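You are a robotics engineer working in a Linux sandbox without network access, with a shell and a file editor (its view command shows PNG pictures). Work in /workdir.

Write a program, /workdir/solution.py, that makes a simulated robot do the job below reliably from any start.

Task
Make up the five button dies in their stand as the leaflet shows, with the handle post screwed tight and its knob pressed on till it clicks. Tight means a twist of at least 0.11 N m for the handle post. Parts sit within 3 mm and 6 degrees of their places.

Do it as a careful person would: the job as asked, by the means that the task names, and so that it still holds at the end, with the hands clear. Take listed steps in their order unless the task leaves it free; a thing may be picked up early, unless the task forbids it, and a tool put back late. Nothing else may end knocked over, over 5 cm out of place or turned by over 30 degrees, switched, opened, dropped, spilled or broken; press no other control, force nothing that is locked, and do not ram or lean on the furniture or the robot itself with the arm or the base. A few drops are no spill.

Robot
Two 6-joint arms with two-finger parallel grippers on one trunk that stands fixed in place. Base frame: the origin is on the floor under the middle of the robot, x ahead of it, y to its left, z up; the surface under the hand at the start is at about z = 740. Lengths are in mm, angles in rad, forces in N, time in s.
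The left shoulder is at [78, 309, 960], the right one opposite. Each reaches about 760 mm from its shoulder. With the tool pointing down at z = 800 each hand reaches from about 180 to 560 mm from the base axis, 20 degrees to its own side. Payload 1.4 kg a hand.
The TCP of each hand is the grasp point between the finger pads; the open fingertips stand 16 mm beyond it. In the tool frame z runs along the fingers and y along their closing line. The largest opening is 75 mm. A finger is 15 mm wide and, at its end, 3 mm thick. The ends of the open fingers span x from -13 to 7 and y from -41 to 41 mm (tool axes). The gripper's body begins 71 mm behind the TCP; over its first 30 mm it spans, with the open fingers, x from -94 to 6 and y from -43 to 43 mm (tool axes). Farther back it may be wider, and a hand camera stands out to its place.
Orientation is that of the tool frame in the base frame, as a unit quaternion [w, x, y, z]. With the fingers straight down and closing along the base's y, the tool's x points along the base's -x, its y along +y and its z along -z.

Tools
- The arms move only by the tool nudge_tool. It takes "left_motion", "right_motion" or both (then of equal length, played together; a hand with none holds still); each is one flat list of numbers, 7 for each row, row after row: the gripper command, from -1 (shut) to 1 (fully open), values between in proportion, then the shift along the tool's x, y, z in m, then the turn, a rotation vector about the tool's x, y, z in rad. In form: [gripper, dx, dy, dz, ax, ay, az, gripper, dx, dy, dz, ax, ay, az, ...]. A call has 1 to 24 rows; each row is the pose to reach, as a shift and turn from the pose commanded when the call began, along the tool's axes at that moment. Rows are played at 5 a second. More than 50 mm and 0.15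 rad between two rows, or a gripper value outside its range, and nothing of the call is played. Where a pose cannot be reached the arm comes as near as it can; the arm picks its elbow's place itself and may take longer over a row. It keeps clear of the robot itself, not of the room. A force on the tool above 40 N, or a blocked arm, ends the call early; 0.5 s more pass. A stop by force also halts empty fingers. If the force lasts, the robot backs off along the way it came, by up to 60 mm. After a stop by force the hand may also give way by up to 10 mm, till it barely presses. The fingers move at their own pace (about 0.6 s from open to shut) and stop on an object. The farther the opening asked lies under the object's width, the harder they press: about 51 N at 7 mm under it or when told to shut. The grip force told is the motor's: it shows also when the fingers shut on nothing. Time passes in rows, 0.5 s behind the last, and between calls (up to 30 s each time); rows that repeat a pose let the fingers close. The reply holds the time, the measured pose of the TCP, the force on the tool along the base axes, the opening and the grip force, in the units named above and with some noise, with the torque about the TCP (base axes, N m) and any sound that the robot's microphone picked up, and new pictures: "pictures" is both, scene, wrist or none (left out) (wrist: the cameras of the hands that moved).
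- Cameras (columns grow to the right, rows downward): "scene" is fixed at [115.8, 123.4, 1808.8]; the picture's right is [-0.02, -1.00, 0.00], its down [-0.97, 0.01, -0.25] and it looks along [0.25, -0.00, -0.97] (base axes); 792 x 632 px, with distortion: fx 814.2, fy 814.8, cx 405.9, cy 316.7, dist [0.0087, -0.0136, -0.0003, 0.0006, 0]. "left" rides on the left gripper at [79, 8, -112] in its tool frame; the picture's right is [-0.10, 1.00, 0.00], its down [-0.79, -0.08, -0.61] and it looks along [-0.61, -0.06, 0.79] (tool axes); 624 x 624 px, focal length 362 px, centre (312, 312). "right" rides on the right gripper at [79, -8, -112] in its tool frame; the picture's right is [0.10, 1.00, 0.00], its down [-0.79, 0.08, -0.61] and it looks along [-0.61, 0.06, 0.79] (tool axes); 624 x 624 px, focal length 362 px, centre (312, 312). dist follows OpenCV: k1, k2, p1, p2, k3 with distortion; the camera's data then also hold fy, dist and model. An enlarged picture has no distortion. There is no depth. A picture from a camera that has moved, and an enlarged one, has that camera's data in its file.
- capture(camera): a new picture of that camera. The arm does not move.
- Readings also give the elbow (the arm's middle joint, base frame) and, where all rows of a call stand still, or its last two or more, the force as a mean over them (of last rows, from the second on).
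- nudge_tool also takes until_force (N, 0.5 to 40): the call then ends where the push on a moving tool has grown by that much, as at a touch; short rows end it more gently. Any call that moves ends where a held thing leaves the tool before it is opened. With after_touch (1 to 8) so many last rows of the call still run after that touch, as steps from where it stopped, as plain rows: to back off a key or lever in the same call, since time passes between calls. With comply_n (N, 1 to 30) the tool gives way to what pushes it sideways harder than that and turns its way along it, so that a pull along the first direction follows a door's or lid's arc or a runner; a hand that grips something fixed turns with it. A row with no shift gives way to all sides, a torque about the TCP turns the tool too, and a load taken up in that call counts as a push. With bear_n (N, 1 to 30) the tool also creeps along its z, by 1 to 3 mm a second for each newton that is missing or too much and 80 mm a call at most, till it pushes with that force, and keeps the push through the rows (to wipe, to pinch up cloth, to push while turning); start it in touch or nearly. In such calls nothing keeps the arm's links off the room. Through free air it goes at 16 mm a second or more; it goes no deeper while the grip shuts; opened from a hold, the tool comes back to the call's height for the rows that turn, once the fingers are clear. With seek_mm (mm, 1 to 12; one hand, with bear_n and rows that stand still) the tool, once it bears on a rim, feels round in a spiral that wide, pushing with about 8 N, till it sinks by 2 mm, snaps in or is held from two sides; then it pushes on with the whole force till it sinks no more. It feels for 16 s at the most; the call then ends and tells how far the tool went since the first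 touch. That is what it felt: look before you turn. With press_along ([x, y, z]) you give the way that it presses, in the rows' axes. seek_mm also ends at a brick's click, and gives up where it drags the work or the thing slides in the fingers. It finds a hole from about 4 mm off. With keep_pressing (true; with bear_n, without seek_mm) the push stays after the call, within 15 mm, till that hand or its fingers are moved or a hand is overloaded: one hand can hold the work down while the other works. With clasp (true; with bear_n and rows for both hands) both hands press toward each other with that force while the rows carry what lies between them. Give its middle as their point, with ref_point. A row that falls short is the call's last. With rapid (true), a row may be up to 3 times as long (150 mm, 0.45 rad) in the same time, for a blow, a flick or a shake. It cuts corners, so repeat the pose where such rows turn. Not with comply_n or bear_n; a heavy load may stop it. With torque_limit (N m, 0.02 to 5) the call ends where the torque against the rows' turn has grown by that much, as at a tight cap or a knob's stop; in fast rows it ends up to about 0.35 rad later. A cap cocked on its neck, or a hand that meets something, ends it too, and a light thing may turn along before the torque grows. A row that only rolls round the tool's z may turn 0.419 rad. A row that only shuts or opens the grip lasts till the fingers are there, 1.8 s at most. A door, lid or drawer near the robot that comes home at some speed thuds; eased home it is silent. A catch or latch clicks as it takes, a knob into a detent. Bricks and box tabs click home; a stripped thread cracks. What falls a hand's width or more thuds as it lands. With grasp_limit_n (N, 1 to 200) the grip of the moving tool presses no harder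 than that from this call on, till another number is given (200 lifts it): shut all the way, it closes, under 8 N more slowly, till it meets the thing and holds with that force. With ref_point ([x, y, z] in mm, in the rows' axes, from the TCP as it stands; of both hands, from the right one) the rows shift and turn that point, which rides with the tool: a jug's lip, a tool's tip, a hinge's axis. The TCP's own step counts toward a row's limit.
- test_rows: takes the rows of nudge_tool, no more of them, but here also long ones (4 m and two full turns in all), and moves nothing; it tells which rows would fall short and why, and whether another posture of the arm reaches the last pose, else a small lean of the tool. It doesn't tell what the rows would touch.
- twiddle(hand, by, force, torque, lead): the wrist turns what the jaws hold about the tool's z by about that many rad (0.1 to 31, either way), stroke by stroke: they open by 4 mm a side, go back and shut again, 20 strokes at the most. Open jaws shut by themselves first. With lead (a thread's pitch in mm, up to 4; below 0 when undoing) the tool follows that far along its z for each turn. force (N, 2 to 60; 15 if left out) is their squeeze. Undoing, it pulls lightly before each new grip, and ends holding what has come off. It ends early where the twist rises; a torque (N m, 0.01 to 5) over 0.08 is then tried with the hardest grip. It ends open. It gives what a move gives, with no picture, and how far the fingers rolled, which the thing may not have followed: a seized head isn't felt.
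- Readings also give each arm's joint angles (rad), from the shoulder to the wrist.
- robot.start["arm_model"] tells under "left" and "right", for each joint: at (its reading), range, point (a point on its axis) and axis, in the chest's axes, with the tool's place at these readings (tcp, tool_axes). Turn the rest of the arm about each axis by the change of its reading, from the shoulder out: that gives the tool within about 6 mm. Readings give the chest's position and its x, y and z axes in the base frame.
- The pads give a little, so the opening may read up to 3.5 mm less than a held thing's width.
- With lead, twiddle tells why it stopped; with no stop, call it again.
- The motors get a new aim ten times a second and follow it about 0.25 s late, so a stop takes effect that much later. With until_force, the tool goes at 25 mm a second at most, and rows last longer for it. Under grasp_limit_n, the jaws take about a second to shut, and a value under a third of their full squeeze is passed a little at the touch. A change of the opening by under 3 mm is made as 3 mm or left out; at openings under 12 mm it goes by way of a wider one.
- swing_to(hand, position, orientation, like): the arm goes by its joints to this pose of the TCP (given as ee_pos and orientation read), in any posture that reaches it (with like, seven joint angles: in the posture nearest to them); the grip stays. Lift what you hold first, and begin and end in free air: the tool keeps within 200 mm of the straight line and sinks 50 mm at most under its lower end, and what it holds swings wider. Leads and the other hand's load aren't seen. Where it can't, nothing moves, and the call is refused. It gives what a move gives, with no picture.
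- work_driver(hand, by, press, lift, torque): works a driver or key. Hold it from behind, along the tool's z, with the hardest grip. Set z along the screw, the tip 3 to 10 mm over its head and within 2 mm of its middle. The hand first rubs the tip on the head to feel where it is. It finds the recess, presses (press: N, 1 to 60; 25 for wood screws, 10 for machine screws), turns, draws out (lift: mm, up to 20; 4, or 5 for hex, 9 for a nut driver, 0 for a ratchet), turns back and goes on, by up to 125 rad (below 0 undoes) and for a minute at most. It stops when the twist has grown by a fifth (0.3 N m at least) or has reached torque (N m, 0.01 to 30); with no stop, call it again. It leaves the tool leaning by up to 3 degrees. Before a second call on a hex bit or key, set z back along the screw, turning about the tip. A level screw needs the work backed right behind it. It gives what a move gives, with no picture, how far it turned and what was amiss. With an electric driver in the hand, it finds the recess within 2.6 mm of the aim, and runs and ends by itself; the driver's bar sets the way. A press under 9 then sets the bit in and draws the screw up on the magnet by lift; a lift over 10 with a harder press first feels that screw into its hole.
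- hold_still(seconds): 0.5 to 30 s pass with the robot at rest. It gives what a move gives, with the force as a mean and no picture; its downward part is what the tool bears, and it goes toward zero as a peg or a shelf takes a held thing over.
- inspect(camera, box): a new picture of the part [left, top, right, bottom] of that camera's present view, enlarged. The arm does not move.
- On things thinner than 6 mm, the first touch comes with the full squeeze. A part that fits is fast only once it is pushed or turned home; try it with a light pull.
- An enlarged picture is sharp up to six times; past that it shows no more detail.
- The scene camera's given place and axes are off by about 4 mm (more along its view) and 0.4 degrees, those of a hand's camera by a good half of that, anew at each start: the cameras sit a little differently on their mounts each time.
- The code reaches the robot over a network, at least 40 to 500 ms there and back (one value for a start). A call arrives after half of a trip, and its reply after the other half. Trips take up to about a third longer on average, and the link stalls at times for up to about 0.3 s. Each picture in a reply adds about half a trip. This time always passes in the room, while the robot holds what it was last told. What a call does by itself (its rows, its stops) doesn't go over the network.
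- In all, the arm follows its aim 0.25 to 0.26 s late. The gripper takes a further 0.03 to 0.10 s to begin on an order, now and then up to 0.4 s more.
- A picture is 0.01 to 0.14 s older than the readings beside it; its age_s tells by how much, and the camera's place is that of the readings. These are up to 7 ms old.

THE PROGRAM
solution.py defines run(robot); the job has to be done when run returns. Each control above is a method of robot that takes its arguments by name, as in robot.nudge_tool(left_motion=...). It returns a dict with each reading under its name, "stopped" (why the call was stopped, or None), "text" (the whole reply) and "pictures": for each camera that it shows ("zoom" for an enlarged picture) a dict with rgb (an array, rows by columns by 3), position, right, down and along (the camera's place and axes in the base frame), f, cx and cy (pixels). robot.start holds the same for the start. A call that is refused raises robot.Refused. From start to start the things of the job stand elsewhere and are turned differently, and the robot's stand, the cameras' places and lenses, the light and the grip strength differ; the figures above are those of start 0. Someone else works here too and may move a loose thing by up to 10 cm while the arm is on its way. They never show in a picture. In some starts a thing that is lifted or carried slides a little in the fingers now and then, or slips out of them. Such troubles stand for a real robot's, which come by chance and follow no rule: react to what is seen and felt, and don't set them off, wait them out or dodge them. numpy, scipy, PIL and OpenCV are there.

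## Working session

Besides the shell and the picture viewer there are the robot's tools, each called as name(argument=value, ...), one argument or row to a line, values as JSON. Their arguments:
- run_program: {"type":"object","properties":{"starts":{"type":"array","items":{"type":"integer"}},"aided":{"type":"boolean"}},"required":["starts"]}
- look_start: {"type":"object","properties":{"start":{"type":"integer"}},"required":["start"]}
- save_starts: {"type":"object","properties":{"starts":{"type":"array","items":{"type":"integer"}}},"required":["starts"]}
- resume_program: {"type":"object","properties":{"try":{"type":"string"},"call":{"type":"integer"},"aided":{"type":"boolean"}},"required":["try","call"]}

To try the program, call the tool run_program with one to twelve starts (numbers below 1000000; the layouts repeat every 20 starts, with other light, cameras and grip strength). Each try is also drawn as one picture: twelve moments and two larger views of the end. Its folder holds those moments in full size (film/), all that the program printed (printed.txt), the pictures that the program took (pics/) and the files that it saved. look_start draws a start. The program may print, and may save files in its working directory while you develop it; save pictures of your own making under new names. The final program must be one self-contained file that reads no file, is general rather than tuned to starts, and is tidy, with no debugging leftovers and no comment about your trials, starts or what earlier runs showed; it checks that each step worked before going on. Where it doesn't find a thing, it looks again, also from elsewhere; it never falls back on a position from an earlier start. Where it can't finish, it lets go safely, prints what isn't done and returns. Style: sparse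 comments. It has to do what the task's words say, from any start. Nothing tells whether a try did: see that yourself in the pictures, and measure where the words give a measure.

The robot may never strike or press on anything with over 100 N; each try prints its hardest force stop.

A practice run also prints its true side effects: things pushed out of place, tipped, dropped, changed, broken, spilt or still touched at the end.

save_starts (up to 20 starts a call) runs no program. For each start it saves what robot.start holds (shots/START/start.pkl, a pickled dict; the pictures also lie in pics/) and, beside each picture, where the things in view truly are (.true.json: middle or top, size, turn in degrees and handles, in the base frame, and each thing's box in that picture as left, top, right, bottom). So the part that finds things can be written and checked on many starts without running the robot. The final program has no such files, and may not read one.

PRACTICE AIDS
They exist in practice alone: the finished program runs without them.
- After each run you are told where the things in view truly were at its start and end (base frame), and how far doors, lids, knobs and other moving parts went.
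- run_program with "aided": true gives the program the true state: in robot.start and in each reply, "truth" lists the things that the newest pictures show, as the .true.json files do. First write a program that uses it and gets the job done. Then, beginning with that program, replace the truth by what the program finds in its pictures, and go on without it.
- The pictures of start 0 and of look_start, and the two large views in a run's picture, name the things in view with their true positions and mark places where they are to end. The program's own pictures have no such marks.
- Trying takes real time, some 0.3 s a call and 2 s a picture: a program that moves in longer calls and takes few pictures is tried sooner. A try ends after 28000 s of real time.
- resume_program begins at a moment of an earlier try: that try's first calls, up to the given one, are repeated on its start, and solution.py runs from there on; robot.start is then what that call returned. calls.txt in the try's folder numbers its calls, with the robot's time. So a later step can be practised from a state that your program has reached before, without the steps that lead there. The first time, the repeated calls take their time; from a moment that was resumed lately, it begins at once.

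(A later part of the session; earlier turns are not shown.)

run_program(
  starts=[9],
)

```text
start 9: the program ran to its end; ended at 25 s after 127 calls; force stops 0; side effects: none; picture: runs/019_start9/film.png
truly, at the start (base frame, mm): die stand middle [321.0, 194.0, 759.0], turned 84.0 degrees; smallest anvil middle [205.0, 381.0, 758.0], turned -93.0 degrees; smallest brass sleeve middle [180.0, -90.0, 759.0], turned -88.0 degrees; yellow plunger middle [370.0, -231.0, 762.0], turned -88.0 degrees; small anvil middle [272.0, -86.0, 758.0], turned -88.0 degrees; small brass sleeve middle [301.0, 450.0, 759.0], turned -93.0 degrees; green plunger middle [397.0, 519.0, 762.0], turned -93.0 degrees; medium anvil middle [297.0, 376.0, 758.0], turned -93.0 degrees; medium brass sleeve middle [364.0, -83.0, 759.0], turned -88.0 degrees; red plunger middle [305.0, 524.0, 762.0], turned -93.0 degrees; large anvil middle [278.0, -234.0, 758.0], turned -88.0 degrees; large brass sleeve middle [209.0, 455.0, 759.0], turned -93.0 degrees; blue plunger middle [275.0, -160.0, 762.0], turned -88.0 degrees; largest anvil middle [393.0, 445.0, 758.0], turned -93.0 degrees; largest brass sleeve middle [183.0, -164.0, 759.0], turned -88.0 degrees; black plunger middle [389.0, 371.0, 762.0], turned -93.0 degrees
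truly, at the end (base frame, mm): die stand middle [321.0, 194.0, 759.0], turned 84.0 degrees; smallest anvil middle [205.0, 381.0, 758.0], turned -93.0 degrees; smallest brass sleeve middle [180.0, -90.0, 759.0], turned -88.0 degrees; yellow plunger middle [370.0, -231.0, 762.0], turned -88.0 degrees; small anvil middle [272.0, -86.0, 758.0], turned -88.0 degrees; small brass sleeve middle [301.0, 450.0, 759.0], turned -93.0 degrees; green plunger middle [397.0, 519.0, 762.0], turned -93.0 degrees; medium anvil middle [297.0, 376.0, 758.0], turned -93.0 degrees; medium brass sleeve middle [364.0, -83.0, 759.0], turned -88.0 degrees; red plunger middle [305.0, 524.0, 762.0], turned -93.0 degrees; large anvil middle [278.0, -234.0, 758.0], turned -88.0 degrees; large brass sleeve middle [209.0, 455.0, 759.0], turned -93.0 degrees; blue plunger middle [275.0, -160.0, 762.0], turned -88.0 degrees; largest anvil middle [393.0, 445.0, 758.0], turned -93.0 degrees; largest brass sleeve middle [183.0, -164.0, 759.0], turned -88.0 degrees; black plunger middle [389.0, 371.0, 762.0], turned -93.0 degrees
```

```bash
cd /workdir && sed -e 's/  */ /g' runs/019_start9/notes.txt | cut -c1-200 | head -100
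```

```text
 3 went right 26 lag [ 0.33 -1.53 -1.9 ] off [-0.33 1.53 -0.6 ]
 3 wall 760 0 right hand would fall short: row 16, 17, 18, 19, 20, 21, 22, 23 (row 16: the arm would meet the robot's body; short by 12.0 mm and 0.0 rad; no clear posture reaches the last pose from he
 3 wall 760 90 right hand would fall short: row 10, 11, 12, 13, 14, 15, 16, 17, 18, 19, 20, 21, 22, 23 (row 10: the arm would meet the robot's body; short by 8.0 mm and 0.0 rad; no clear posture reach
 3 wall 780 0 right hand would fall short: row 16, 17, 18, 19, 20, 21, 22, 23 (row 16: the arm would meet the robot's body; short by 12.0 mm and 0.0 rad; no clear posture reaches the last pose from he
 3 wall 780 90 right hand would fall short: row 10, 11, 12, 13, 14, 15, 16, 17, 18, 19, 20, 21, 22, 23 (row 10: the arm would meet the robot's body; short by 8.0 mm and 0.0 rad; no clear posture reach
 3 wall 800 0 right hand would fall short: row 16, 17, 18, 19, 20, 21, 22, 23 (row 16: the arm would meet the robot's body; short by 12.0 mm and 0.0 rad; no clear posture reaches the last pose from he
 3 wall 800 90 right hand would fall short: row 10, 11, 12, 13, 14, 15, 16, 17, 18, 19, 20, 21, 22, 23 (row 10: the arm would meet the robot's body; short by 8.0 mm and 0.0 rad; no clear posture reach
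 3 wall 830 0 right hand would fall short: row 16, 17, 18, 19, 20, 21, 22, 23 (row 16: the arm would meet the robot's body; short by 11.0 mm and 0.0 rad; no clear posture reaches the last pose from he
 3 wall 830 90 right hand would fall short: row 11, 12, 13, 14, 15, 16, 17, 18, 19, 20, 21, 22, 23 (row 11: the arm would meet the robot's body; short by 6.0 mm and 0.0 rad; no clear posture reaches t
 3 wall 860 0 right hand would fall short: row 16, 17, 18, 19, 20, 21, 22, 23 (row 16: the arm would meet the robot's body; short by 11.0 mm and 0.0 rad; no clear posture reaches the last pose from he
 3 wall 860 90 right hand would fall short: row 12, 13, 14, 15, 16, 17, 18, 19, 20, 21, 22, 23 (row 12: the arm would meet the robot's body; short by 6.0 mm and 0.0 rad; no clear posture reaches the l
 3 wall 890 0 every row is in reach
 3 wall 890 90 every row is in reach
 3 knob -40 -75 [0.49 0.48] d -17 right hand would fall short: row 3, 4 (row 3: the arm would meet the robot's body; short by 34.0 mm and 0.0 rad; no clear posture reaches the last pose from here)
 3 knob -40 -60 [0.57 0.57] d -5 right hand would fall short: row 3, 4 (row 3: the arm would meet the robot's body; short by 18.0 mm and 0.0 rad; no clear posture reaches the last pose from here; it d
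 3 knob -40 -45 [0.57 0.57] d -2 right hand would fall short: row 3 (row 3: the arm would meet the robot's body; short by 8.0 mm and 0.0 rad; another posture of the arm reaches the last pose)
 3 knob -40 -30 [0.57 0.51] d 3 every row is in reach
 3 knob -40 -15 [0.57 0.45] d 10 every row is in reach
 3 knob -40 0 [0.57 0.41] d 17 every row is in reach
 3 knob -40 15 [0.56 0.38] d 10 every row is in reach
 3 knob -40 30 [0.56 0.38] d 3 every row is in reach
 3 knob -40 45 [0.57 0.39] d -2 right hand would fall short: row 3 (row 3: the arm would meet the robot's body; short by 7.0 mm and 0.0 rad; another posture of the arm reaches the last pose)
 3 knob -40 60 [0.57 0.43] d -5 right hand would fall short: row 3, 4 (row 3: the arm would meet the robot's body; short by 20.0 mm and 0.0 rad; no clear posture reaches the last pose from here; it do
 3 knob -40 75 [0.57 0.48] d -17 right hand would fall short: row 3, 4 (row 3: the arm would meet the robot's body; short by 33.0 mm and 0.0 rad; no clear posture reaches the last pose from here; it d
 3 knob -40 90 [0.57 0.55] d -30 right hand would fall short: row 2, 3, 4 (row 2: the arm would meet the robot's body; short by 17.0 mm and 0.0 rad; no clear posture reaches the last pose from here)
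 3 knob -40 105 [0.57 0.57] d -61 right hand would fall short: row 2, 3, 4 (row 2: the arm would meet the robot's body; short by 49.0 mm and 0.0 rad; no clear posture reaches the last pose from here)
 3 knob -40 120 [0.55 0.55] d -85 right hand would fall short: row 1, 2, 3, 4 (row 1: the arm would meet the robot's body; short by 28.0 mm and 0.279 rad; no clear posture reaches the last pose from h
 3 knob -40 135 [0.41 0.41] d -103 right hand would fall short: row 1, 2, 3, 4 (row 1: the arm would meet the robot's body; short by 49.0 mm and 0.541 rad; no clear posture reaches the last pose from 
 3 knob -30 -75 [0.37 0.41] d -20 right hand would fall short: row 3, 4 (row 3: the arm would meet the robot's body; short by 34.0 mm and 0.0 rad; no clear posture reaches the last pose from here)
 3 knob -30 -60 [0.49 0.52] d -8 right hand would fall short: row 3, 4 (row 3: the arm would meet the robot's body; short by 20.0 mm and 0.0 rad; no clear posture reaches the last pose from here; it d
 3 knob -30 -45 [0.57 0.57] d -2 right hand would fall short: row 3, 4 (row 3: the arm would meet the robot's body; short by 9.0 mm and 0.0 rad; no clear posture reaches the last pose from here; it do
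 3 knob -30 -30 [0.57 0.57] d 3 every row is in reach
 3 knob -30 -15 [0.57 0.57] d 9 every row is in reach
 3 knob -30 0 [0.57 0.53] d 16 every row is in reach
 3 knob -30 15 [0.57 0.51] d 9 every row is in reach
 3 knob -30 30 [0.57 0.51] d 3 every row is in reach
 3 knob -30 45 [0.57 0.52] d -2 right hand would fall short: row 3, 4 (row 3: the arm would meet the robot's body; short by 9.0 mm and 0.0 rad; no clear posture reaches the last pose from here; it doe
 3 knob -30 60 [0.57 0.55] d -8 right hand would fall short: row 3, 4 (row 3: the arm would meet the robot's body; short by 23.0 mm and 0.0 rad; no clear posture reaches the last pose from here; it do
 3 knob -30 75 [0.57 0.57] d -20 right hand would fall short: row 3, 4 (row 3: the arm would meet the robot's body; short by 35.0 mm and 0.0 rad; no clear posture reaches the last pose from here)
 3 knob -30 90 [0.57 0.57] d -30 right hand would fall short: row 2, 3, 4 (row 2: the arm would meet the robot's body; short by 16.0 mm and 0.0 rad; no clear posture reaches the last pose from here)
 3 knob -30 105 [0.55 0.57] d -60 right hand would fall short: row 2, 3, 4 (row 2: the arm would meet the robot's body; short by 49.0 mm and 0.0 rad; no clear posture reaches the last pose from here)
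 3 knob -30 120 [0.43 0.46] d -84 right hand would fall short: row 1, 2, 3, 4 (row 1: the arm would meet the robot's body; short by 25.0 mm and 0.244 rad; no clear posture reaches the last pose from h
 3 knob -30 135 [0.3 0.34] d -88 right hand would fall short: row 1, 2, 3, 4 (row 1: the arm would meet the robot's body; short by 44.0 mm and 0.489 rad; no clear posture reaches the last pose from he
 3 knob -20 -75 [0.27 0.35] d -23 right hand would fall short: row 3, 4 (row 3: the arm would meet the robot's body; short by 35.0 mm and 0.0 rad; no clear posture reaches the last pose from here)
 3 knob -20 -60 [0.38 0.45] d -14 right hand would fall short: row 3, 4 (row 3: the arm would meet the robot's body; short by 26.0 mm and 0.0 rad; no clear posture reaches the last pose from here)
 3 knob -20 -45 [0.47 0.53] d -3 right hand would fall short: row 3, 4 (row 3: the arm would meet the robot's body; short by 11.0 mm and 0.0 rad; no clear posture reaches the last pose from here; it d
 3 knob -20 -30 [0.55 0.57] d 3 every row is in reach
 3 knob -20 -15 [0.57 0.57] d 9 every row is in reach
 3 knob -20 0 [0.57 0.57] d 16 every row is in reach
 3 knob -20 15 [0.57 0.57] d 9 every row is in reach
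 3 knob -20 30 [0.57 0.57] d 3 every row is in reach
 3 knob -20 45 [0.57 0.57] d -3 right hand would fall short: row 3, 4 (row 3: the arm would meet the robot's body; short by 10.0 mm and 0.0 rad; no clear posture reaches the last pose from here; it do
 3 knob -20 60 [0.57 0.57] d -14 right hand would fall short: row 3, 4 (row 3: the arm would meet the robot's body; short by 26.0 mm and 0.0 rad; no clear posture reaches the last pose from here)
 3 knob -20 75 [0.57 0.57] d -23 right hand would fall short: row 3, 4 (row 3: the arm would meet the robot's body; short by 35.0 mm and 0.0 rad; no clear posture reaches the last pose from here)
 3 knob -20 90 [0.51 0.57] d -30 right hand would fall short: row 2, 3, 4 (row 2: the arm would meet the robot's body; short by 16.0 mm and 0.0 rad; no clear posture reaches the last pose from here)
 3 knob -20 105 [0.43 0.49] d -58 right hand would fall short: row 2, 3, 4 (row 2: the arm would meet the robot's body; short by 40.0 mm and 0.0 rad; no clear posture reaches the last pose from here)
 3 knob -20 120 [0.32 0.39] d -67 right hand would fall short: row 2, 3, 4 (row 2: the arm would meet the robot's body; short by 45.0 mm and 0.0 rad; no clear posture reaches the last pose from here)
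 3 knob -20 135 [0.21 0.29] d -68 right hand would fall short: row 2, 3, 4 (row 2: the arm would meet the robot's body; short by 45.0 mm and 0.0 rad; no clear posture reaches the last pose from here)
 3 knob -10 -75 [0.21 0.31] d -27 right hand would fall short: row 3, 4 (row 3: the arm would meet the robot's body; short by 37.0 mm and 0.0 rad; no clear posture reaches the last pose from here)
 3 knob -10 -60 [0.28 0.38] d -20 right hand would fall short: row 3, 4 (row 3: the arm would meet the robot's body; short by 31.0 mm and 0.0 rad; no clear posture reaches the last pose from here)
 3 knob -10 -45 [0.36 0.45] d -11 right hand would fall short: row 3, 4 (row 3: the arm would meet the robot's body; short by 20.0 mm and 0.0 rad; no clear posture reaches the last pose from here; it 
 3 knob -10 -30 [0.42 0.5 ] d 0 right hand would fall short: row 3, 4 (row 3: the arm would meet the robot's body; short by 5.0 mm and 0.0 rad; no clear posture reaches the last pose from here; it doe
 3 knob -10 -15 [0.46 0.54] d 8 every row is in reach
 3 knob -10 0 [0.5 0.57] d 14 every row is in reach
 3 knob -10 15 [0.52 0.57] d 8 every row is in reach
 3 knob -10 30 [0.52 0.57] d 0 right hand would fall short: row 4 (row 4: the arm would meet the robot's body; short by 28.0 mm and 0.0 rad; no clear posture reaches the last pose from here; it does w
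 3 knob -10 45 [0.51 0.57] d -11 right hand would fall short: row 3, 4 (row 3: the arm would meet the robot's body; short by 20.0 mm and 0.0 rad; no clear posture reaches the last pose from here; it d
 3 knob -10 60 [0.48 0.56] d -20 right hand would fall short: row 3, 4 (row 3: the arm would meet the robot's body; short by 31.0 mm and 0.0 rad; no clear posture reaches the last pose from here)
 3 knob -10 75 [0.44 0.52] d -27 right hand would fall short: row 3, 4 (row 3: the arm would meet the robot's body; short by 37.0 mm and 0.0 rad; no clear posture reaches the last pose from here)
 3 knob -10 90 [0.39 0.47] d -30 right hand would fall short: row 2, 3, 4 (row 2: the arm would meet the robot's body; short by 11.0 mm and 0.0 rad; no clear posture reaches the last pose from here)
 3 knob -10 105 [0.32 0.41] d -48 right hand would fall short: row 2, 3, 4 (row 2: the arm would meet the robot's body; short by 22.0 mm and 0.0 rad; no clear posture reaches the last pose from here)
 3 knob -10 120 [0.24 0.35] d -55 right hand would fall short: row 2, 3, 4 (row 2: the arm would meet the robot's body; short by 29.0 mm and 0.0 rad; no clear posture reaches the last pose from here)
 3 knob -10 135 [0.16 0.28] d -57 right hand would fall short: row 2, 3, 4 (row 2: the arm would meet the robot's body; short by 31.0 mm and 0.0 rad; no clear posture reaches the last pose from here)
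 3 knob 0 -75 [0.18 0.31] d -30 right hand would fall short: row 2, 3, 4 (row 2: the arm would meet the robot's body; short by 3.0 mm and 0.0 rad; no clear posture reaches the last pose from here)
 3 knob 0 -60 [0.22 0.34] d -27 right hand would fall short: row 3, 4 (row 3: the arm would meet the robot's body; short by 35.0 mm and 0.0 rad; no clear posture reaches the last pose from here)
 3 knob 0 -45 [0.26 0.37] d -21 right hand would fall short: row 3, 4 (row 3: the arm would meet the robot's body; short by 28.0 mm and 0.0 rad; no clear posture reaches the last pose from here)
 3 knob 0 -30 [0.29 0.4 ] d -12 right hand would fall short: row 3, 4 (row 3: the arm would meet the robot's body; short by 15.0 mm and 0.0 rad; no clear posture reaches the last pose from here; it do
 3 knob 0 -15 [0.32 0.43] d -0 right hand would fall short: row 4 (row 4: the arm would meet the robot's body; short by 9.0 mm and 0.0 rad; no clear posture reaches the last pose from here; it does wi
 3 knob 0 0 [0.34 0.45] d 0 right hand would fall short: row 3, 4 (row 3: the arm would meet the robot's body; short by 14.0 mm and 0.0 rad; no clear posture reaches the last pose from here; it does w
 3 knob 0 15 [0.35 0.46] d -0 right hand would fall short: row 3, 4 (row 3: the arm would meet the robot's body; short by 32.0 mm and 0.0 rad; no clear posture reaches the last pose from here; it does
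 3 knob 0 30 [0.35 0.46] d -12 right hand would fall short: row 3, 4 (row 3: the arm would meet the robot's body; short by 22.0 mm and 0.0 rad; no clear posture reaches the last pose from here; it doe
 3 knob 0 45 [0.35 0.45] d -21 right hand would fall short: row 3, 4 (row 3: the arm would meet the robot's body; short by 27.0 mm and 0.0 rad; no clear posture reaches the last pose from here)
 3 knob 0 60 [0.33 0.44] d -27 right hand would fall short: row 3, 4 (row 3: the arm would meet the robot's body; short by 35.0 mm and 0.0 rad; no clear posture reaches the last pose from here)
 3 knob 0 75 [0.31 0.42] d -30 right hand would fall short: row 2, 3, 4 (row 2: the arm would meet the robot's body; short by 5.0 mm and 0.0 rad; no clear posture reaches the last pose from here)
 3 knob 0 90 [0.27 0.39] d -30 right hand would fall short: row 2, 3, 4 (row 2: the arm would meet the robot's body; short by 6.0 mm and 0.0 rad; no clear posture reaches the last pose from here)
 3 knob 0 105 [0.24 0.36] d -40 right hand would fall short: row 2, 3, 4 (row 2: the arm would meet the robot's body; short by 14.0 mm and 0.0 rad; no clear posture reaches the last pose from here)
 3 knob 0 120 [0.2 0.32] d -45 right hand would fall short: row 2, 3, 4 (row 2: the arm would meet the robot's body; short by 20.0 mm and 0.0 rad; no clear posture reaches the last pose from here)
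 3 knob 0 135 [0.15 0.29] d -48 right hand would fall short: row 2, 3, 4 (row 2: the arm would meet the robot's body; short by 20.0 mm and 0.0 rad; no clear posture reaches the last pose from here)
 3 knob 10 -75 [0.19 0.32] d -33 right hand would fall short: row 2, 3, 4 (row 2: the arm would meet the robot's body; short by 6.0 mm and 0.0 rad; no clear posture reaches the last pose from here)
 3 knob 10 -60 [0.19 0.32] d -33 right hand would fall short: row 2, 3, 4 (row 2: the arm would meet the robot's body; short by 4.0 mm and 0.0 rad; no clear posture reaches the last pose from here)
 3 knob 10 -45 [0.19 0.32] d -31 right hand would fall short: row 3, 4 (row 3: the arm would meet the robot's body; short by 35.0 mm and 0.0 rad; no clear posture reaches the last pose from here)
 3 knob 10 -30 [0.19 0.32] d -24 right hand would fall short: row 3, 4 (row 3: the arm would meet the robot's body; short by 26.0 mm and 0.0 rad; no clear posture reaches the last pose from here)
 3 knob 10 -15 [0.18 0.32] d -18 right hand would fall short: row 3, 4 (row 3: the arm would meet the robot's body; short by 12.0 mm and 0.0 rad; no clear posture reaches the last pose from here; it d
 3 knob 10 0 [0.18 0.32] d -18 right hand would fall short: row 3, 4 (row 3: the arm would meet the robot's body; short by 18.0 mm and 0.0 rad; no clear posture reaches the last pose from here; it doe
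 3 knob 10 15 [0.18 0.32] d -18 right hand would fall short: row 2, 3, 4 (row 2: the arm would meet the robot's body; short by 24.0 mm and 0.0 rad; no clear posture reaches the last pose from here; it
 3 knob 10 30 [0.18 0.32] d -24 right hand would fall short: row 2, 3, 4 (row 2: the arm would meet the robot's body; short by 5.0 mm and 0.0 rad; no clear posture reaches the last pose from here)
 3 knob 10 45 [0.18 0.32] d -31 right hand would fall short: row 3, 4 (row 3: the arm would meet the robot's body; short by 35.0 mm and 0.0 rad; no clear posture reaches the last pose from here)
 3 knob 10 60 [0.18 0.32] d -33 right hand would fall short: row 2, 3, 4 (row 2: the arm would meet the robot's body; short by 5.0 mm and 0.0 rad; no clear posture reaches the last pose from here)
 3 knob 10 75 [0.19 0.32] d -33 right hand would fall short: row 2, 3, 4 (row 2: the arm would meet the robot's body; short by 8.0 mm and 0.0 rad; no clear posture reaches the last pose from here)
 3 knob 10 90 [0.19 0.32] d -30 right hand would fall short: row 2, 3, 4 (row 2: the arm would meet the robot's body; short by 6.0 mm and 0.0 rad; no clear posture reaches the last pose from here)
```

```bash
cd /workdir && ls && wc -l src/*.py && cat src/a_core.py src/b_shapes.py
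```

```text
__pycache__
build.py
cal1.py
cal2.pkl
cal2.py
cal3.pkl
cal3.py
cal4.py
cal5.py
e1.py
e2.py
ed.py
kin.py
lg.py
m1.py
m2.py
m3.pkl
m3.py
m4.py
m5.py
m6.py
m7.py
mont.py
pics
replay.py
runs
shots
solution.py
src
start0
t1.py
t2.py
t3.py
t4.py
t5.py
v
  228 src/a_core.py
  150 src/b_shapes.py
  176 src/c_things.py
  209 src/d_world.py
  193 src/e_arm.py
  142 src/f_plan.py
  371 src/g_job.py
   68 src/z_debug.py
 1537 total
"""Makes up five button dies in their stand: post, anvils, sleeves, plungers, knob.

Every thing has an outline model that is fitted to the pictures. One Kalman filter holds the
places of the things and the error of each arm's readings, so each move is aimed by sight.
"""
import re

import cv2
import numpy as np
from scipy.linalg import block_diag
from scipy.spatial.transform import Rotation

DEG = np.pi / 180
UP = np.array([0.0, 0.0, 1.0])
TABLE = 740.0
PLATFORM = np.array([166.0, 0, 862])  # a point on the front edge of the robot's own platform
TWIST = 0.11

# Ranges of log(red/green), log(blue/green) and log brightness, all relative to the table top.
COLOURS = {
    "table": ((-0.06, -0.07, -0.8), (0.06, 0.07, 0.6)),
    "pale": ((0.11, -0.02, -0.5), (0.26, 0.2, 1.5)),
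    "ground": ((-0.05, -0.06, -0.6), (0.23, 0.18, 1.5)),
    "black": ((0.1, -0.05, -3), (0.42, 0.22, -0.3)),
    "blue": ((-0.4, 0.38, -3), (0.25, 1, 1)),
    "red": ((0.72, -0.1, -3), (1.8, 0.3, 1)),
    "green": ((-0.8, -0.55, -3), (-0.05, -0.15, 1)),
    "yellow": ((0.1, -1.4, -0.4), (0.38, -0.48, 1)),
    "brass": ((0.25, -1, -1.2), (0.52, -0.28, 1)),
    "beech": ((0.27, -0.42, -0.6), (0.46, -0.2, 1)),
    "walnut": ((0.36, -0.28, -1.3), (0.75, 0.02, 0.2)),
}


class Mishap(Exception):
    """A step went wrong and can be tried anew."""


class Unfinished(Exception):
    """The job cannot go on."""


def rot(v):
    return cv2.Rodrigues(np.asarray(v, float))[0]


def rotvec(R):
    return Rotation.from_matrix(R).as_rotvec()


def norm(v):
    return np.linalg.norm(v, axis=-1)


def unit(v):
    return v / (norm(v)[..., None] + 1e-12)


def wrap(a):
    return (a + np.pi) % (2 * np.pi) - np.pi


def polar(r, a, z=0.0):
    return np.stack(np.broadcast_arrays(r * np.cos(a), r * np.sin(a), z), -1).astype(float)


def ring(r, z, count=8):
    return polar(r, np.arange(count) * 2 * np.pi / count, z)


def grid(*axes):
    return np.stack(np.meshgrid(*axes, indexing="ij"), -1).reshape(-1, len(axes)).astype(float)


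def span(reach, step):
    return np.arange(-int(reach / step), int(reach / step) + 1) * step


def carry(lever):
    """Takes a twist about one point to the same twist about a point `lever` away."""
    T = np.eye(6)
    T[:3, 3:] = np.cross(np.eye(3), lever).T
    return T


def outside(*excesses):
    """Signed distance from a box, given how far each coordinate lies beyond it."""
    e = np.stack(np.broadcast_arrays(*excesses))
    return np.sqrt((np.maximum(e, 0) ** 2).sum(0)) + np.minimum(e.max(0), 0)


class Pose:
    def __init__(self, p=(0, 0, 0), R=None):
        self.p = np.array(p, float)
        self.R = np.eye(3) if R is None else np.array(R, float)

    def __matmul__(self, other):
        return Pose(self.p + self.R @ other.p, self.R @ other.R)

    def __call__(self, points):
        return np.asarray(points, float) @ self.R.T + self.p

    def inv(self):
        return Pose(-self.R.T @ self.p, self.R.T)

    def moved(self, d):
        """Shifted by d[:3] and, if given, turned by d[3:] about its own origin."""
        return Pose(self.p + d[:3], rot(d[3:]) @ self.R if len(d) == 6 else self.R)

    def raised(self, height):
        return self.moved(height * UP)

    def minus(self, other):
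        return np.r_[self.p - other.p, rotvec(self.R @ other.R.T)]

    def tilt(self):
        return np.arccos(np.clip(self.R[2, 2], -1, 1))


class Picture:
    """An image with its lens; `pose` has the camera's right, down and along as axes."""

    def __init__(self, data):
        self.rgb = np.asarray(data["rgb"], np.float32)
        self.h, self.w = self.rgb.shape[:2]
        self.f = float(data["f"])
        self.focal = np.array([self.f, data.get("fy") or self.f])
        self.centre = np.array([data["cx"], data["cy"]]) - 0.5
        self.dist = data.get("dist")
        axes = np.c_[data["right"], data["down"], data["along"]]
        self.pose = Pose(data["position"], Rotation.from_matrix(axes).as_matrix())
        self.blocked = np.zeros((self.h, self.w), np.uint8)
        logs = np.log(cv2.GaussianBlur(self.rgb, (0, 0), 0.8) + 12)
        self.tones = np.dstack([logs[..., 0] - logs[..., 1], logs[..., 2] - logs[..., 1], logs.mean(2)])
        self.cache = {}

    def balance(self, reference):
        """Refers the colours to the table top, measured anew where enough of it shows."""
        a, b, light = self.tones[::4, ::4].reshape(-1, 3).T
        green = (a < -0.07) & (a + b < -0.18) & (b > -0.32) & (light > 4.2)
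        if green.mean() > 0.06:
            reference = np.median([a[green], b[green], light[green]], 1)
        self.tones -= np.float32(reference)
        return reference

    def mask_platform(self):
        if self.pose.p[2] > PLATFORM[2] + 20:
            a, b, c = np.cross(PLATFORM + (4, 0, 0) - self.pose.p, (0, 1, 0)) @ self.pose.R
            u, v = np.arange(self.w) - self.centre[0], np.arange(self.h) - self.centre[1]
            self.blocked[a * u + b * v[:, None] + c * self.f < 0] = 2

    def project(self, points):
        q = (points - self.pose.p) @ self.pose.R
        xy = q[..., :2] / np.maximum(q[..., 2:], 1.0)
        if self.dist is not None:
            k1, k2, p1, p2 = self.dist[:4]
            x, y = xy[..., 0], xy[..., 1]
            r2 = np.minimum(x * x + y * y, 1.0)
            k = 1 + r2 * (k1 + k2 * r2)
            xy = np.stack([x * k + 2 * p1 * x * y + p2 * (r2 + 2 * x * x),
                           y * k + 2 * p2 * x * y + p1 * (r2 + 2 * y * y)], -1)
        return xy * self.focal + self.centre

    def scale(self, point):
        """Pixels per millimetre at this point."""
        return self.f / max((point - self.pose.p) @ self.pose.R[:, 2], 80.0)

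    def slope(self, points, normals, about):
        """Pixels moved along each image normal for a twist of the points about `about`."""
        q = (points - self.pose.p) @ self.pose.R
        along = -(normals * q[:, :2]).sum(1) / q[:, 2]
        G = (np.c_[normals, along] * (self.f / q[:, 2:])) @ self.pose.R.T
        return np.c_[G, np.cross(points - about, G)]

    def index(self, uv):
        return (np.clip(uv[..., 1] + 0.5, 0, self.h - 1).astype(int),
                np.clip(uv[..., 0] + 0.5, 0, self.w - 1).astype(int))

    def free(self, uv, level=0):
        inside = ((uv > 3) & (uv < (self.w - 4, self.h - 4))).all(-1)
        return inside & (self.blocked[self.index(uv)] <= level)

    def colour(self, uv, name):
        if name not in self.cache:
            low, high = np.float32(COLOURS[name])
            excess = np.maximum(np.maximum(low - self.tones, self.tones - high), 0) / np.float32((0.05, 0.05, 0.2))
            self.cache[name] = np.exp(-(excess ** 2).sum(2))
        return self.cache[name][self.index(uv)]

    def gradients(self, blur, by_hue=False):
        """Colour gradients as the relative height of a step edge."""
        if (blur, by_hue) not in self.cache:
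            smooth = cv2.GaussianBlur(self.rgb, (0, 0), blur)
            grey = smooth.mean(2, keepdims=True)
            mixed = 0.1 * grey + 2.5 * (smooth - grey) if by_hue else 0.58 * grey + 1.5 * (smooth - grey)
            scale = float(np.hypot(blur, 1.0)) * 2.5 / 8 / (cv2.GaussianBlur(grey, (0, 0), 2 * blur + 1)[..., None] + 35)
            self.cache[blur, by_hue] = [cv2.Sobel(mixed, cv2.CV_32F, dx, 1 - dx) * scale for dx in (1, 0)]
        return self.cache[blur, by_hue]

    def edges(self, uv, normals, reach, by_hue=False):
        """For each point: offset along its normal to the likeliest edge within reach, and its quality."""
        blur = 1.4 if by_hue or reach > 4.5 else 0.8
        t = span(reach + 1.2 * blur, 0.6 * blur)
        probes = np.float32(uv[:, None] + t[None, :, None] * normals[:, None])
        gx, gy = (cv2.remap(g, probes, None, cv2.INTER_LINEAR, borderMode=cv2.BORDER_REPLICATE)
                  for g in self.gradients(blur, by_hue))
        nx, ny = normals[:, :1, None], normals[:, 1:, None]
        across = norm(gx * nx + gy * ny)
        aligned = np.maximum(across - 1.5 * norm(gy * nx - gx * ny), 0)[:, 1:-1]
        a, b, c = across[:, :-2], across[:, 1:-1], across[:, 2:]
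        quality = aligned ** 2 / (aligned ** 2 + 0.07 ** 2) * ((b > a) & (b >= c))
        offset = t[1:-1] + 0.6 * blur * np.clip(0.5 * (a - c) / np.minimum(a - 2 * b + c, -1e-9), -1, 1)
        best = np.argmax(quality * b ** 0.3 * np.exp(-(offset / reach) ** 2), 1)
        rows = np.arange(len(uv))
        return offset[rows, best], quality[rows, best]

    def evidence(self, uv, normals, spread):
        """How well an edge of this direction shows within about `spread` pixels."""
        if ("evidence", spread) not in self.cache:
            gx, gy = self.gradients(0.8 if spread < 5 else 1.4)
            xx, yy, xy = (gx * gx).sum(2), (gy * gy).sum(2), (gx * gy).sum(2)
            angle, power = np.arctan2(2 * xy, xx - yy), np.hypot(xx - yy, 2 * xy)
            disc = cv2.getStructuringElement(cv2.MORPH_ELLIPSE, (spread, spread))
            maps = [power / (power + 0.1 ** 2) * np.maximum(np.cos(angle - k * np.pi / 4), 0) ** 3 for k in range(8)]
            self.cache["evidence", spread] = np.stack(
                [cv2.GaussianBlur(cv2.dilate(np.float32(m), disc), (0, 0), 0.3 + 0.35 * spread) for m in maps])
        k = np.rint(np.arctan2(normals[..., 1], normals[..., 0]) * 8 / np.pi).astype(int) % 8
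        return self.cache["evidence", spread][(k,) + self.index(uv)]


class Solid:
    """A turned solid. Rows of the profile: radius, height, and whether that circle shows as a line."""

    def __init__(self, profile, bore=0.0, at=(0, 0, 0)):
        self.profile = np.array(profile, float)
        self.at = np.array(at, float)
        r, z = self.profile[:, 0], self.profile[:, 1]
        self.radius, self.height = r.max(), z.max()
        self.faces = unit(np.c_[np.diff(z), -np.diff(r)])
        self.tubes = np.array([(bore, min(r[i], r[i + 1]), z[i], z[i + 1])
                               for i in range(len(r) - 1) if z[i + 1] > z[i] + 0.3])

    def lines(self, eye, spacing):
        """Points and tangents of the outline and creases as seen from `eye`."""
        eye = eye - self.at
        rho, phi = np.hypot(eye[0], eye[1]) + 1e-6, np.arctan2(eye[1], eye[0])
        r, z, marked = self.profile.T
        count = np.where(r > 0, np.clip(2 * np.pi * r / spacing, 16, 120), 0).astype(int)
        i = np.repeat(np.arange(len(r)), count)
        a = (np.arange(len(i)) - np.repeat(np.cumsum(count) - count, count)) * 2 * np.pi / count[i]
        toward = np.c_[rho * np.cos(a - phi) - r[i], eye[2] - z[i]]
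        below = (self.faces[np.maximum(i - 1, 0)] * toward).sum(1) > 0
        above = (self.faces[np.minimum(i, len(r) - 2)] * toward).sum(1) > 0
        keep = (below != above) | (below & (marked[i] > 0))
        points, tangents = [polar(r[i], a, z[i])[keep]], [polar(1.0, a + np.pi / 2)[keep]]
        for k, (nr, nz) in enumerate(self.faces):
            c = (r[k] - nz * (eye[2] - z[k]) / nr) / rho if nr > 0.05 else 2.0
            if abs(c) < 1:
                n = int(np.hypot(r[k + 1] - r[k], z[k + 1] - z[k]) * rho / norm(eye) / spacing + 0.5)
                for side in (1, -1) if n else ():
                    ends = polar(r[k:k + 2], phi + side * np.arccos(c), z[k:k + 2])
                    points.append(ends[0] + np.outer((np.arange(n) + 0.5) / n, ends[1] - ends[0]))
                    tangents.append(np.tile(unit(ends[1] - ends[0]), (n, 1)))
        return np.concatenate(points) + self.at, np.concatenate(tangents)

    def hides(self, points, eye, grow):
        p = points - self.at
        d = eye - points
        d[:, 2] = np.where(np.abs(d[:, 2]) < 1e-6, 1e-6, d[:, 2])
        inner, outer, z0, z1 = self.tubes.T
        ta = np.clip((z0 - grow - p[:, 2:]) / d[:, 2:], 0, 1)
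        tb = np.clip((z1 + grow - p[:, 2:]) / d[:, 2:], 0, 1)
        t0, t1 = np.minimum(ta, tb), np.maximum(ta, tb)
        A, B, C = ((u[:, :2] * v[:, :2]).sum(1)[:, None] for u, v in ((d, d), (d, p), (p, p)))
        nearest = np.clip(-B / (A + 1e-9), t0, t1)
        near, first, last = (A * t * t + 2 * B * t + C for t in (nearest, t0, t1))
        past_bore = (np.maximum(first, last) > (inner - grow) ** 2) | (inner == 0)
        return ((t1 > t0) & (near < (outer + grow) ** 2) & past_bore).any(1)

    def distance(self, points):
        p = points - self.at
        return outside(np.hypot(p[:, 0], p[:, 1]) - self.radius, -p[:, 2], p[:, 2] - self.height)


class Wire:
    """Straight edges along a path."""

    def __init__(self, path):
        self.path = np.array(path, float)

    def lines(self, eye, spacing):
        a, b = self.path[:-1], self.path[1:]
        count = np.clip(norm(b - a) / spacing, 1, 30).astype(int)
        i = np.repeat(np.arange(len(a)), count)
        t = np.concatenate([(np.arange(n) + 0.5) / n for n in count])
        return a[i] + t[:, None] * (b - a)[i], unit(b - a)[i]

    def hides(self, points, eye, grow):
        return np.zeros(len(points), bool)


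class Tray(Wire):
    HALF, RIM, FLOOR = np.array([151.2, 126.2]), 11.4, 4.0

    def __init__(self):
        a, b = self.HALF
        super().__init__([(x, y, self.RIM) for x, y in ((a, -b), (a, b), (-a, b), (-a, -b), (a, -b))])

    def lines(self, eye, spacing):
        """The rim's outer edge, without the round corners and the sides whose outer wall shows."""
        points, tangents = super().lines(eye, spacing)
        facing = (np.cross(tangents, UP) * unit(eye - points)).sum(1)
        straight = (self.HALF - np.abs(points[:, :2])).max(1) > 15
        points[facing > 0, 2] = 0
        keep = straight & ((facing < 0.05) | (eye[2] > 600))
        return points[keep], tangents[keep]

    def beyond(self, points):
        return outside(*(np.abs(points[:, :2]) - self.HALF).T)

    def distance(self, points):
        return outside(np.abs(self.beyond(points) + 2.5) - 2.5, points[:, 2] - self.RIM)


class Leaflet(Wire):
    """A board that leans back from its lower edge."""
    HALF, LENGTH, LEAN = 210.0, 302.0, 30 * DEG
    SLOPE = np.array([np.sin(LEAN), 0, np.cos(LEAN)])
    FACE = np.array([-np.cos(LEAN), 0, np.sin(LEAN)])

    def __init__(self):
        corners = [(0, 1), (0, -1), (1, -1), (1, 1), (0, 1)]
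        super().__init__([self.point(up * self.LENGTH, side * self.HALF) for up, side in corners])

    def point(self, up, side):
        return up * self.SLOPE + (0, side, 2)

    def hides(self, points, eye, grow):
        behind, before = -(points @ self.FACE), max(eye @ self.FACE, 1.0)
        hit = points + (eye - points) * (np.maximum(behind, 0) / (np.maximum(behind, 0) + before))[:, None]
        return (behind > 4) & (np.abs(hit[:, 1]) < self.HALF + grow) & (hit @ self.SLOPE < self.LENGTH + grow)

    def distance(self, points):
        return outside(points @ self.FACE, np.abs(points[:, 1]) - self.HALF, points @ self.SLOPE - self.LENGTH)


DIES = {"black": 19.0, "blue": 16.5, "red": 14.0, "green": 11.5, "yellow": 9.5}
SOCKETS = {colour: polar(64.1, -72 * DEG * i) for i, colour in enumerate(DIES)}

DISC = Solid([(0, 5, 0), (97, 5, 0), (97, 21.8, 0), (94.8, 24, 0), (0, 24, 0)])
STUD = Solid([(3.8, 24, 0), (3.8, 37, 1), (3, 38, 0), (0, 38, 0)])
POST = Solid([(0, 0, 0), (12.8, 0, 1), (12.8, 15, 0), (13, 15.01, 1), (13, 62, 0), (9.5, 76, 0), (11.1, 88, 1),
              (5, 88, 1), (5, 99, 0), (4, 100, 1), (0, 100, 0)])
KNOB = Solid([(0, 0, 0), (13, 0, 0), (19, 6, 0), (20, 12.5, 0), (19.5, 18, 0), (15.3, 25.5, 0), (6.6, 29.7, 0), (0, 30, 0)])

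# A finger's silhouette in the tool frame, with y counted outward from half the opening.
FINGER = np.array([(7.7, 23.5, -52.5), (6.8, 7.4, -11.6), (6.6, 2.6, 16), (5.3, 0.5, 16.8), (-4.8, 0.5, 16.9),
                   (-15.4, 0.2, 4.3), (-31.1, 1.2, -13.2), (-41.4, 1.7, -25.9)])
FINGER_ROOT = np.array([(9, 3, -62), (9, 25, -62), (-70, 2, -62), (-70, 25, -62)])


def socket(colour):
    r = DIES[colour]
    return Solid([(r + 8.5, 24.1, 1), (r + 5, 24.1, 1), (r + 5, 37.5, 0), (r + 4.5, 38, 1), (r - 1.6, 38, 1),
                  (r - 2.7, 36.9, 1), (r - 2.7, 24.1, 0)], bore=r - 2.7, at=SOCKETS[colour])


def anvil(r):
    return Solid([(0, 0, 0), (r - 3, 0, 1), (r - 3, 12, 0), (r, 12, 1), (r, 27, 1), (r - 1, 28, 1), (0, 28, 0)])


def sleeve(r):
    return Solid([(r + 0.3, 0, 0), (r + 4.2, 0, 1), (r + 4.2, 29.5, 1), (r + 3.7, 30, 0), (r + 1.35, 30, 1),
                  (r + 0.3, 28.85, 1), (r + 0.3, 0, 0)], bore=r + 0.3)


def plunger(r):
    return Solid([(0, 0, 0), (r, 0, 1), (r, 20, 0), (r + 3, 20, 1), (r + 3, 33, 0), (r, 37, 1), (0, 37, 0)])
```

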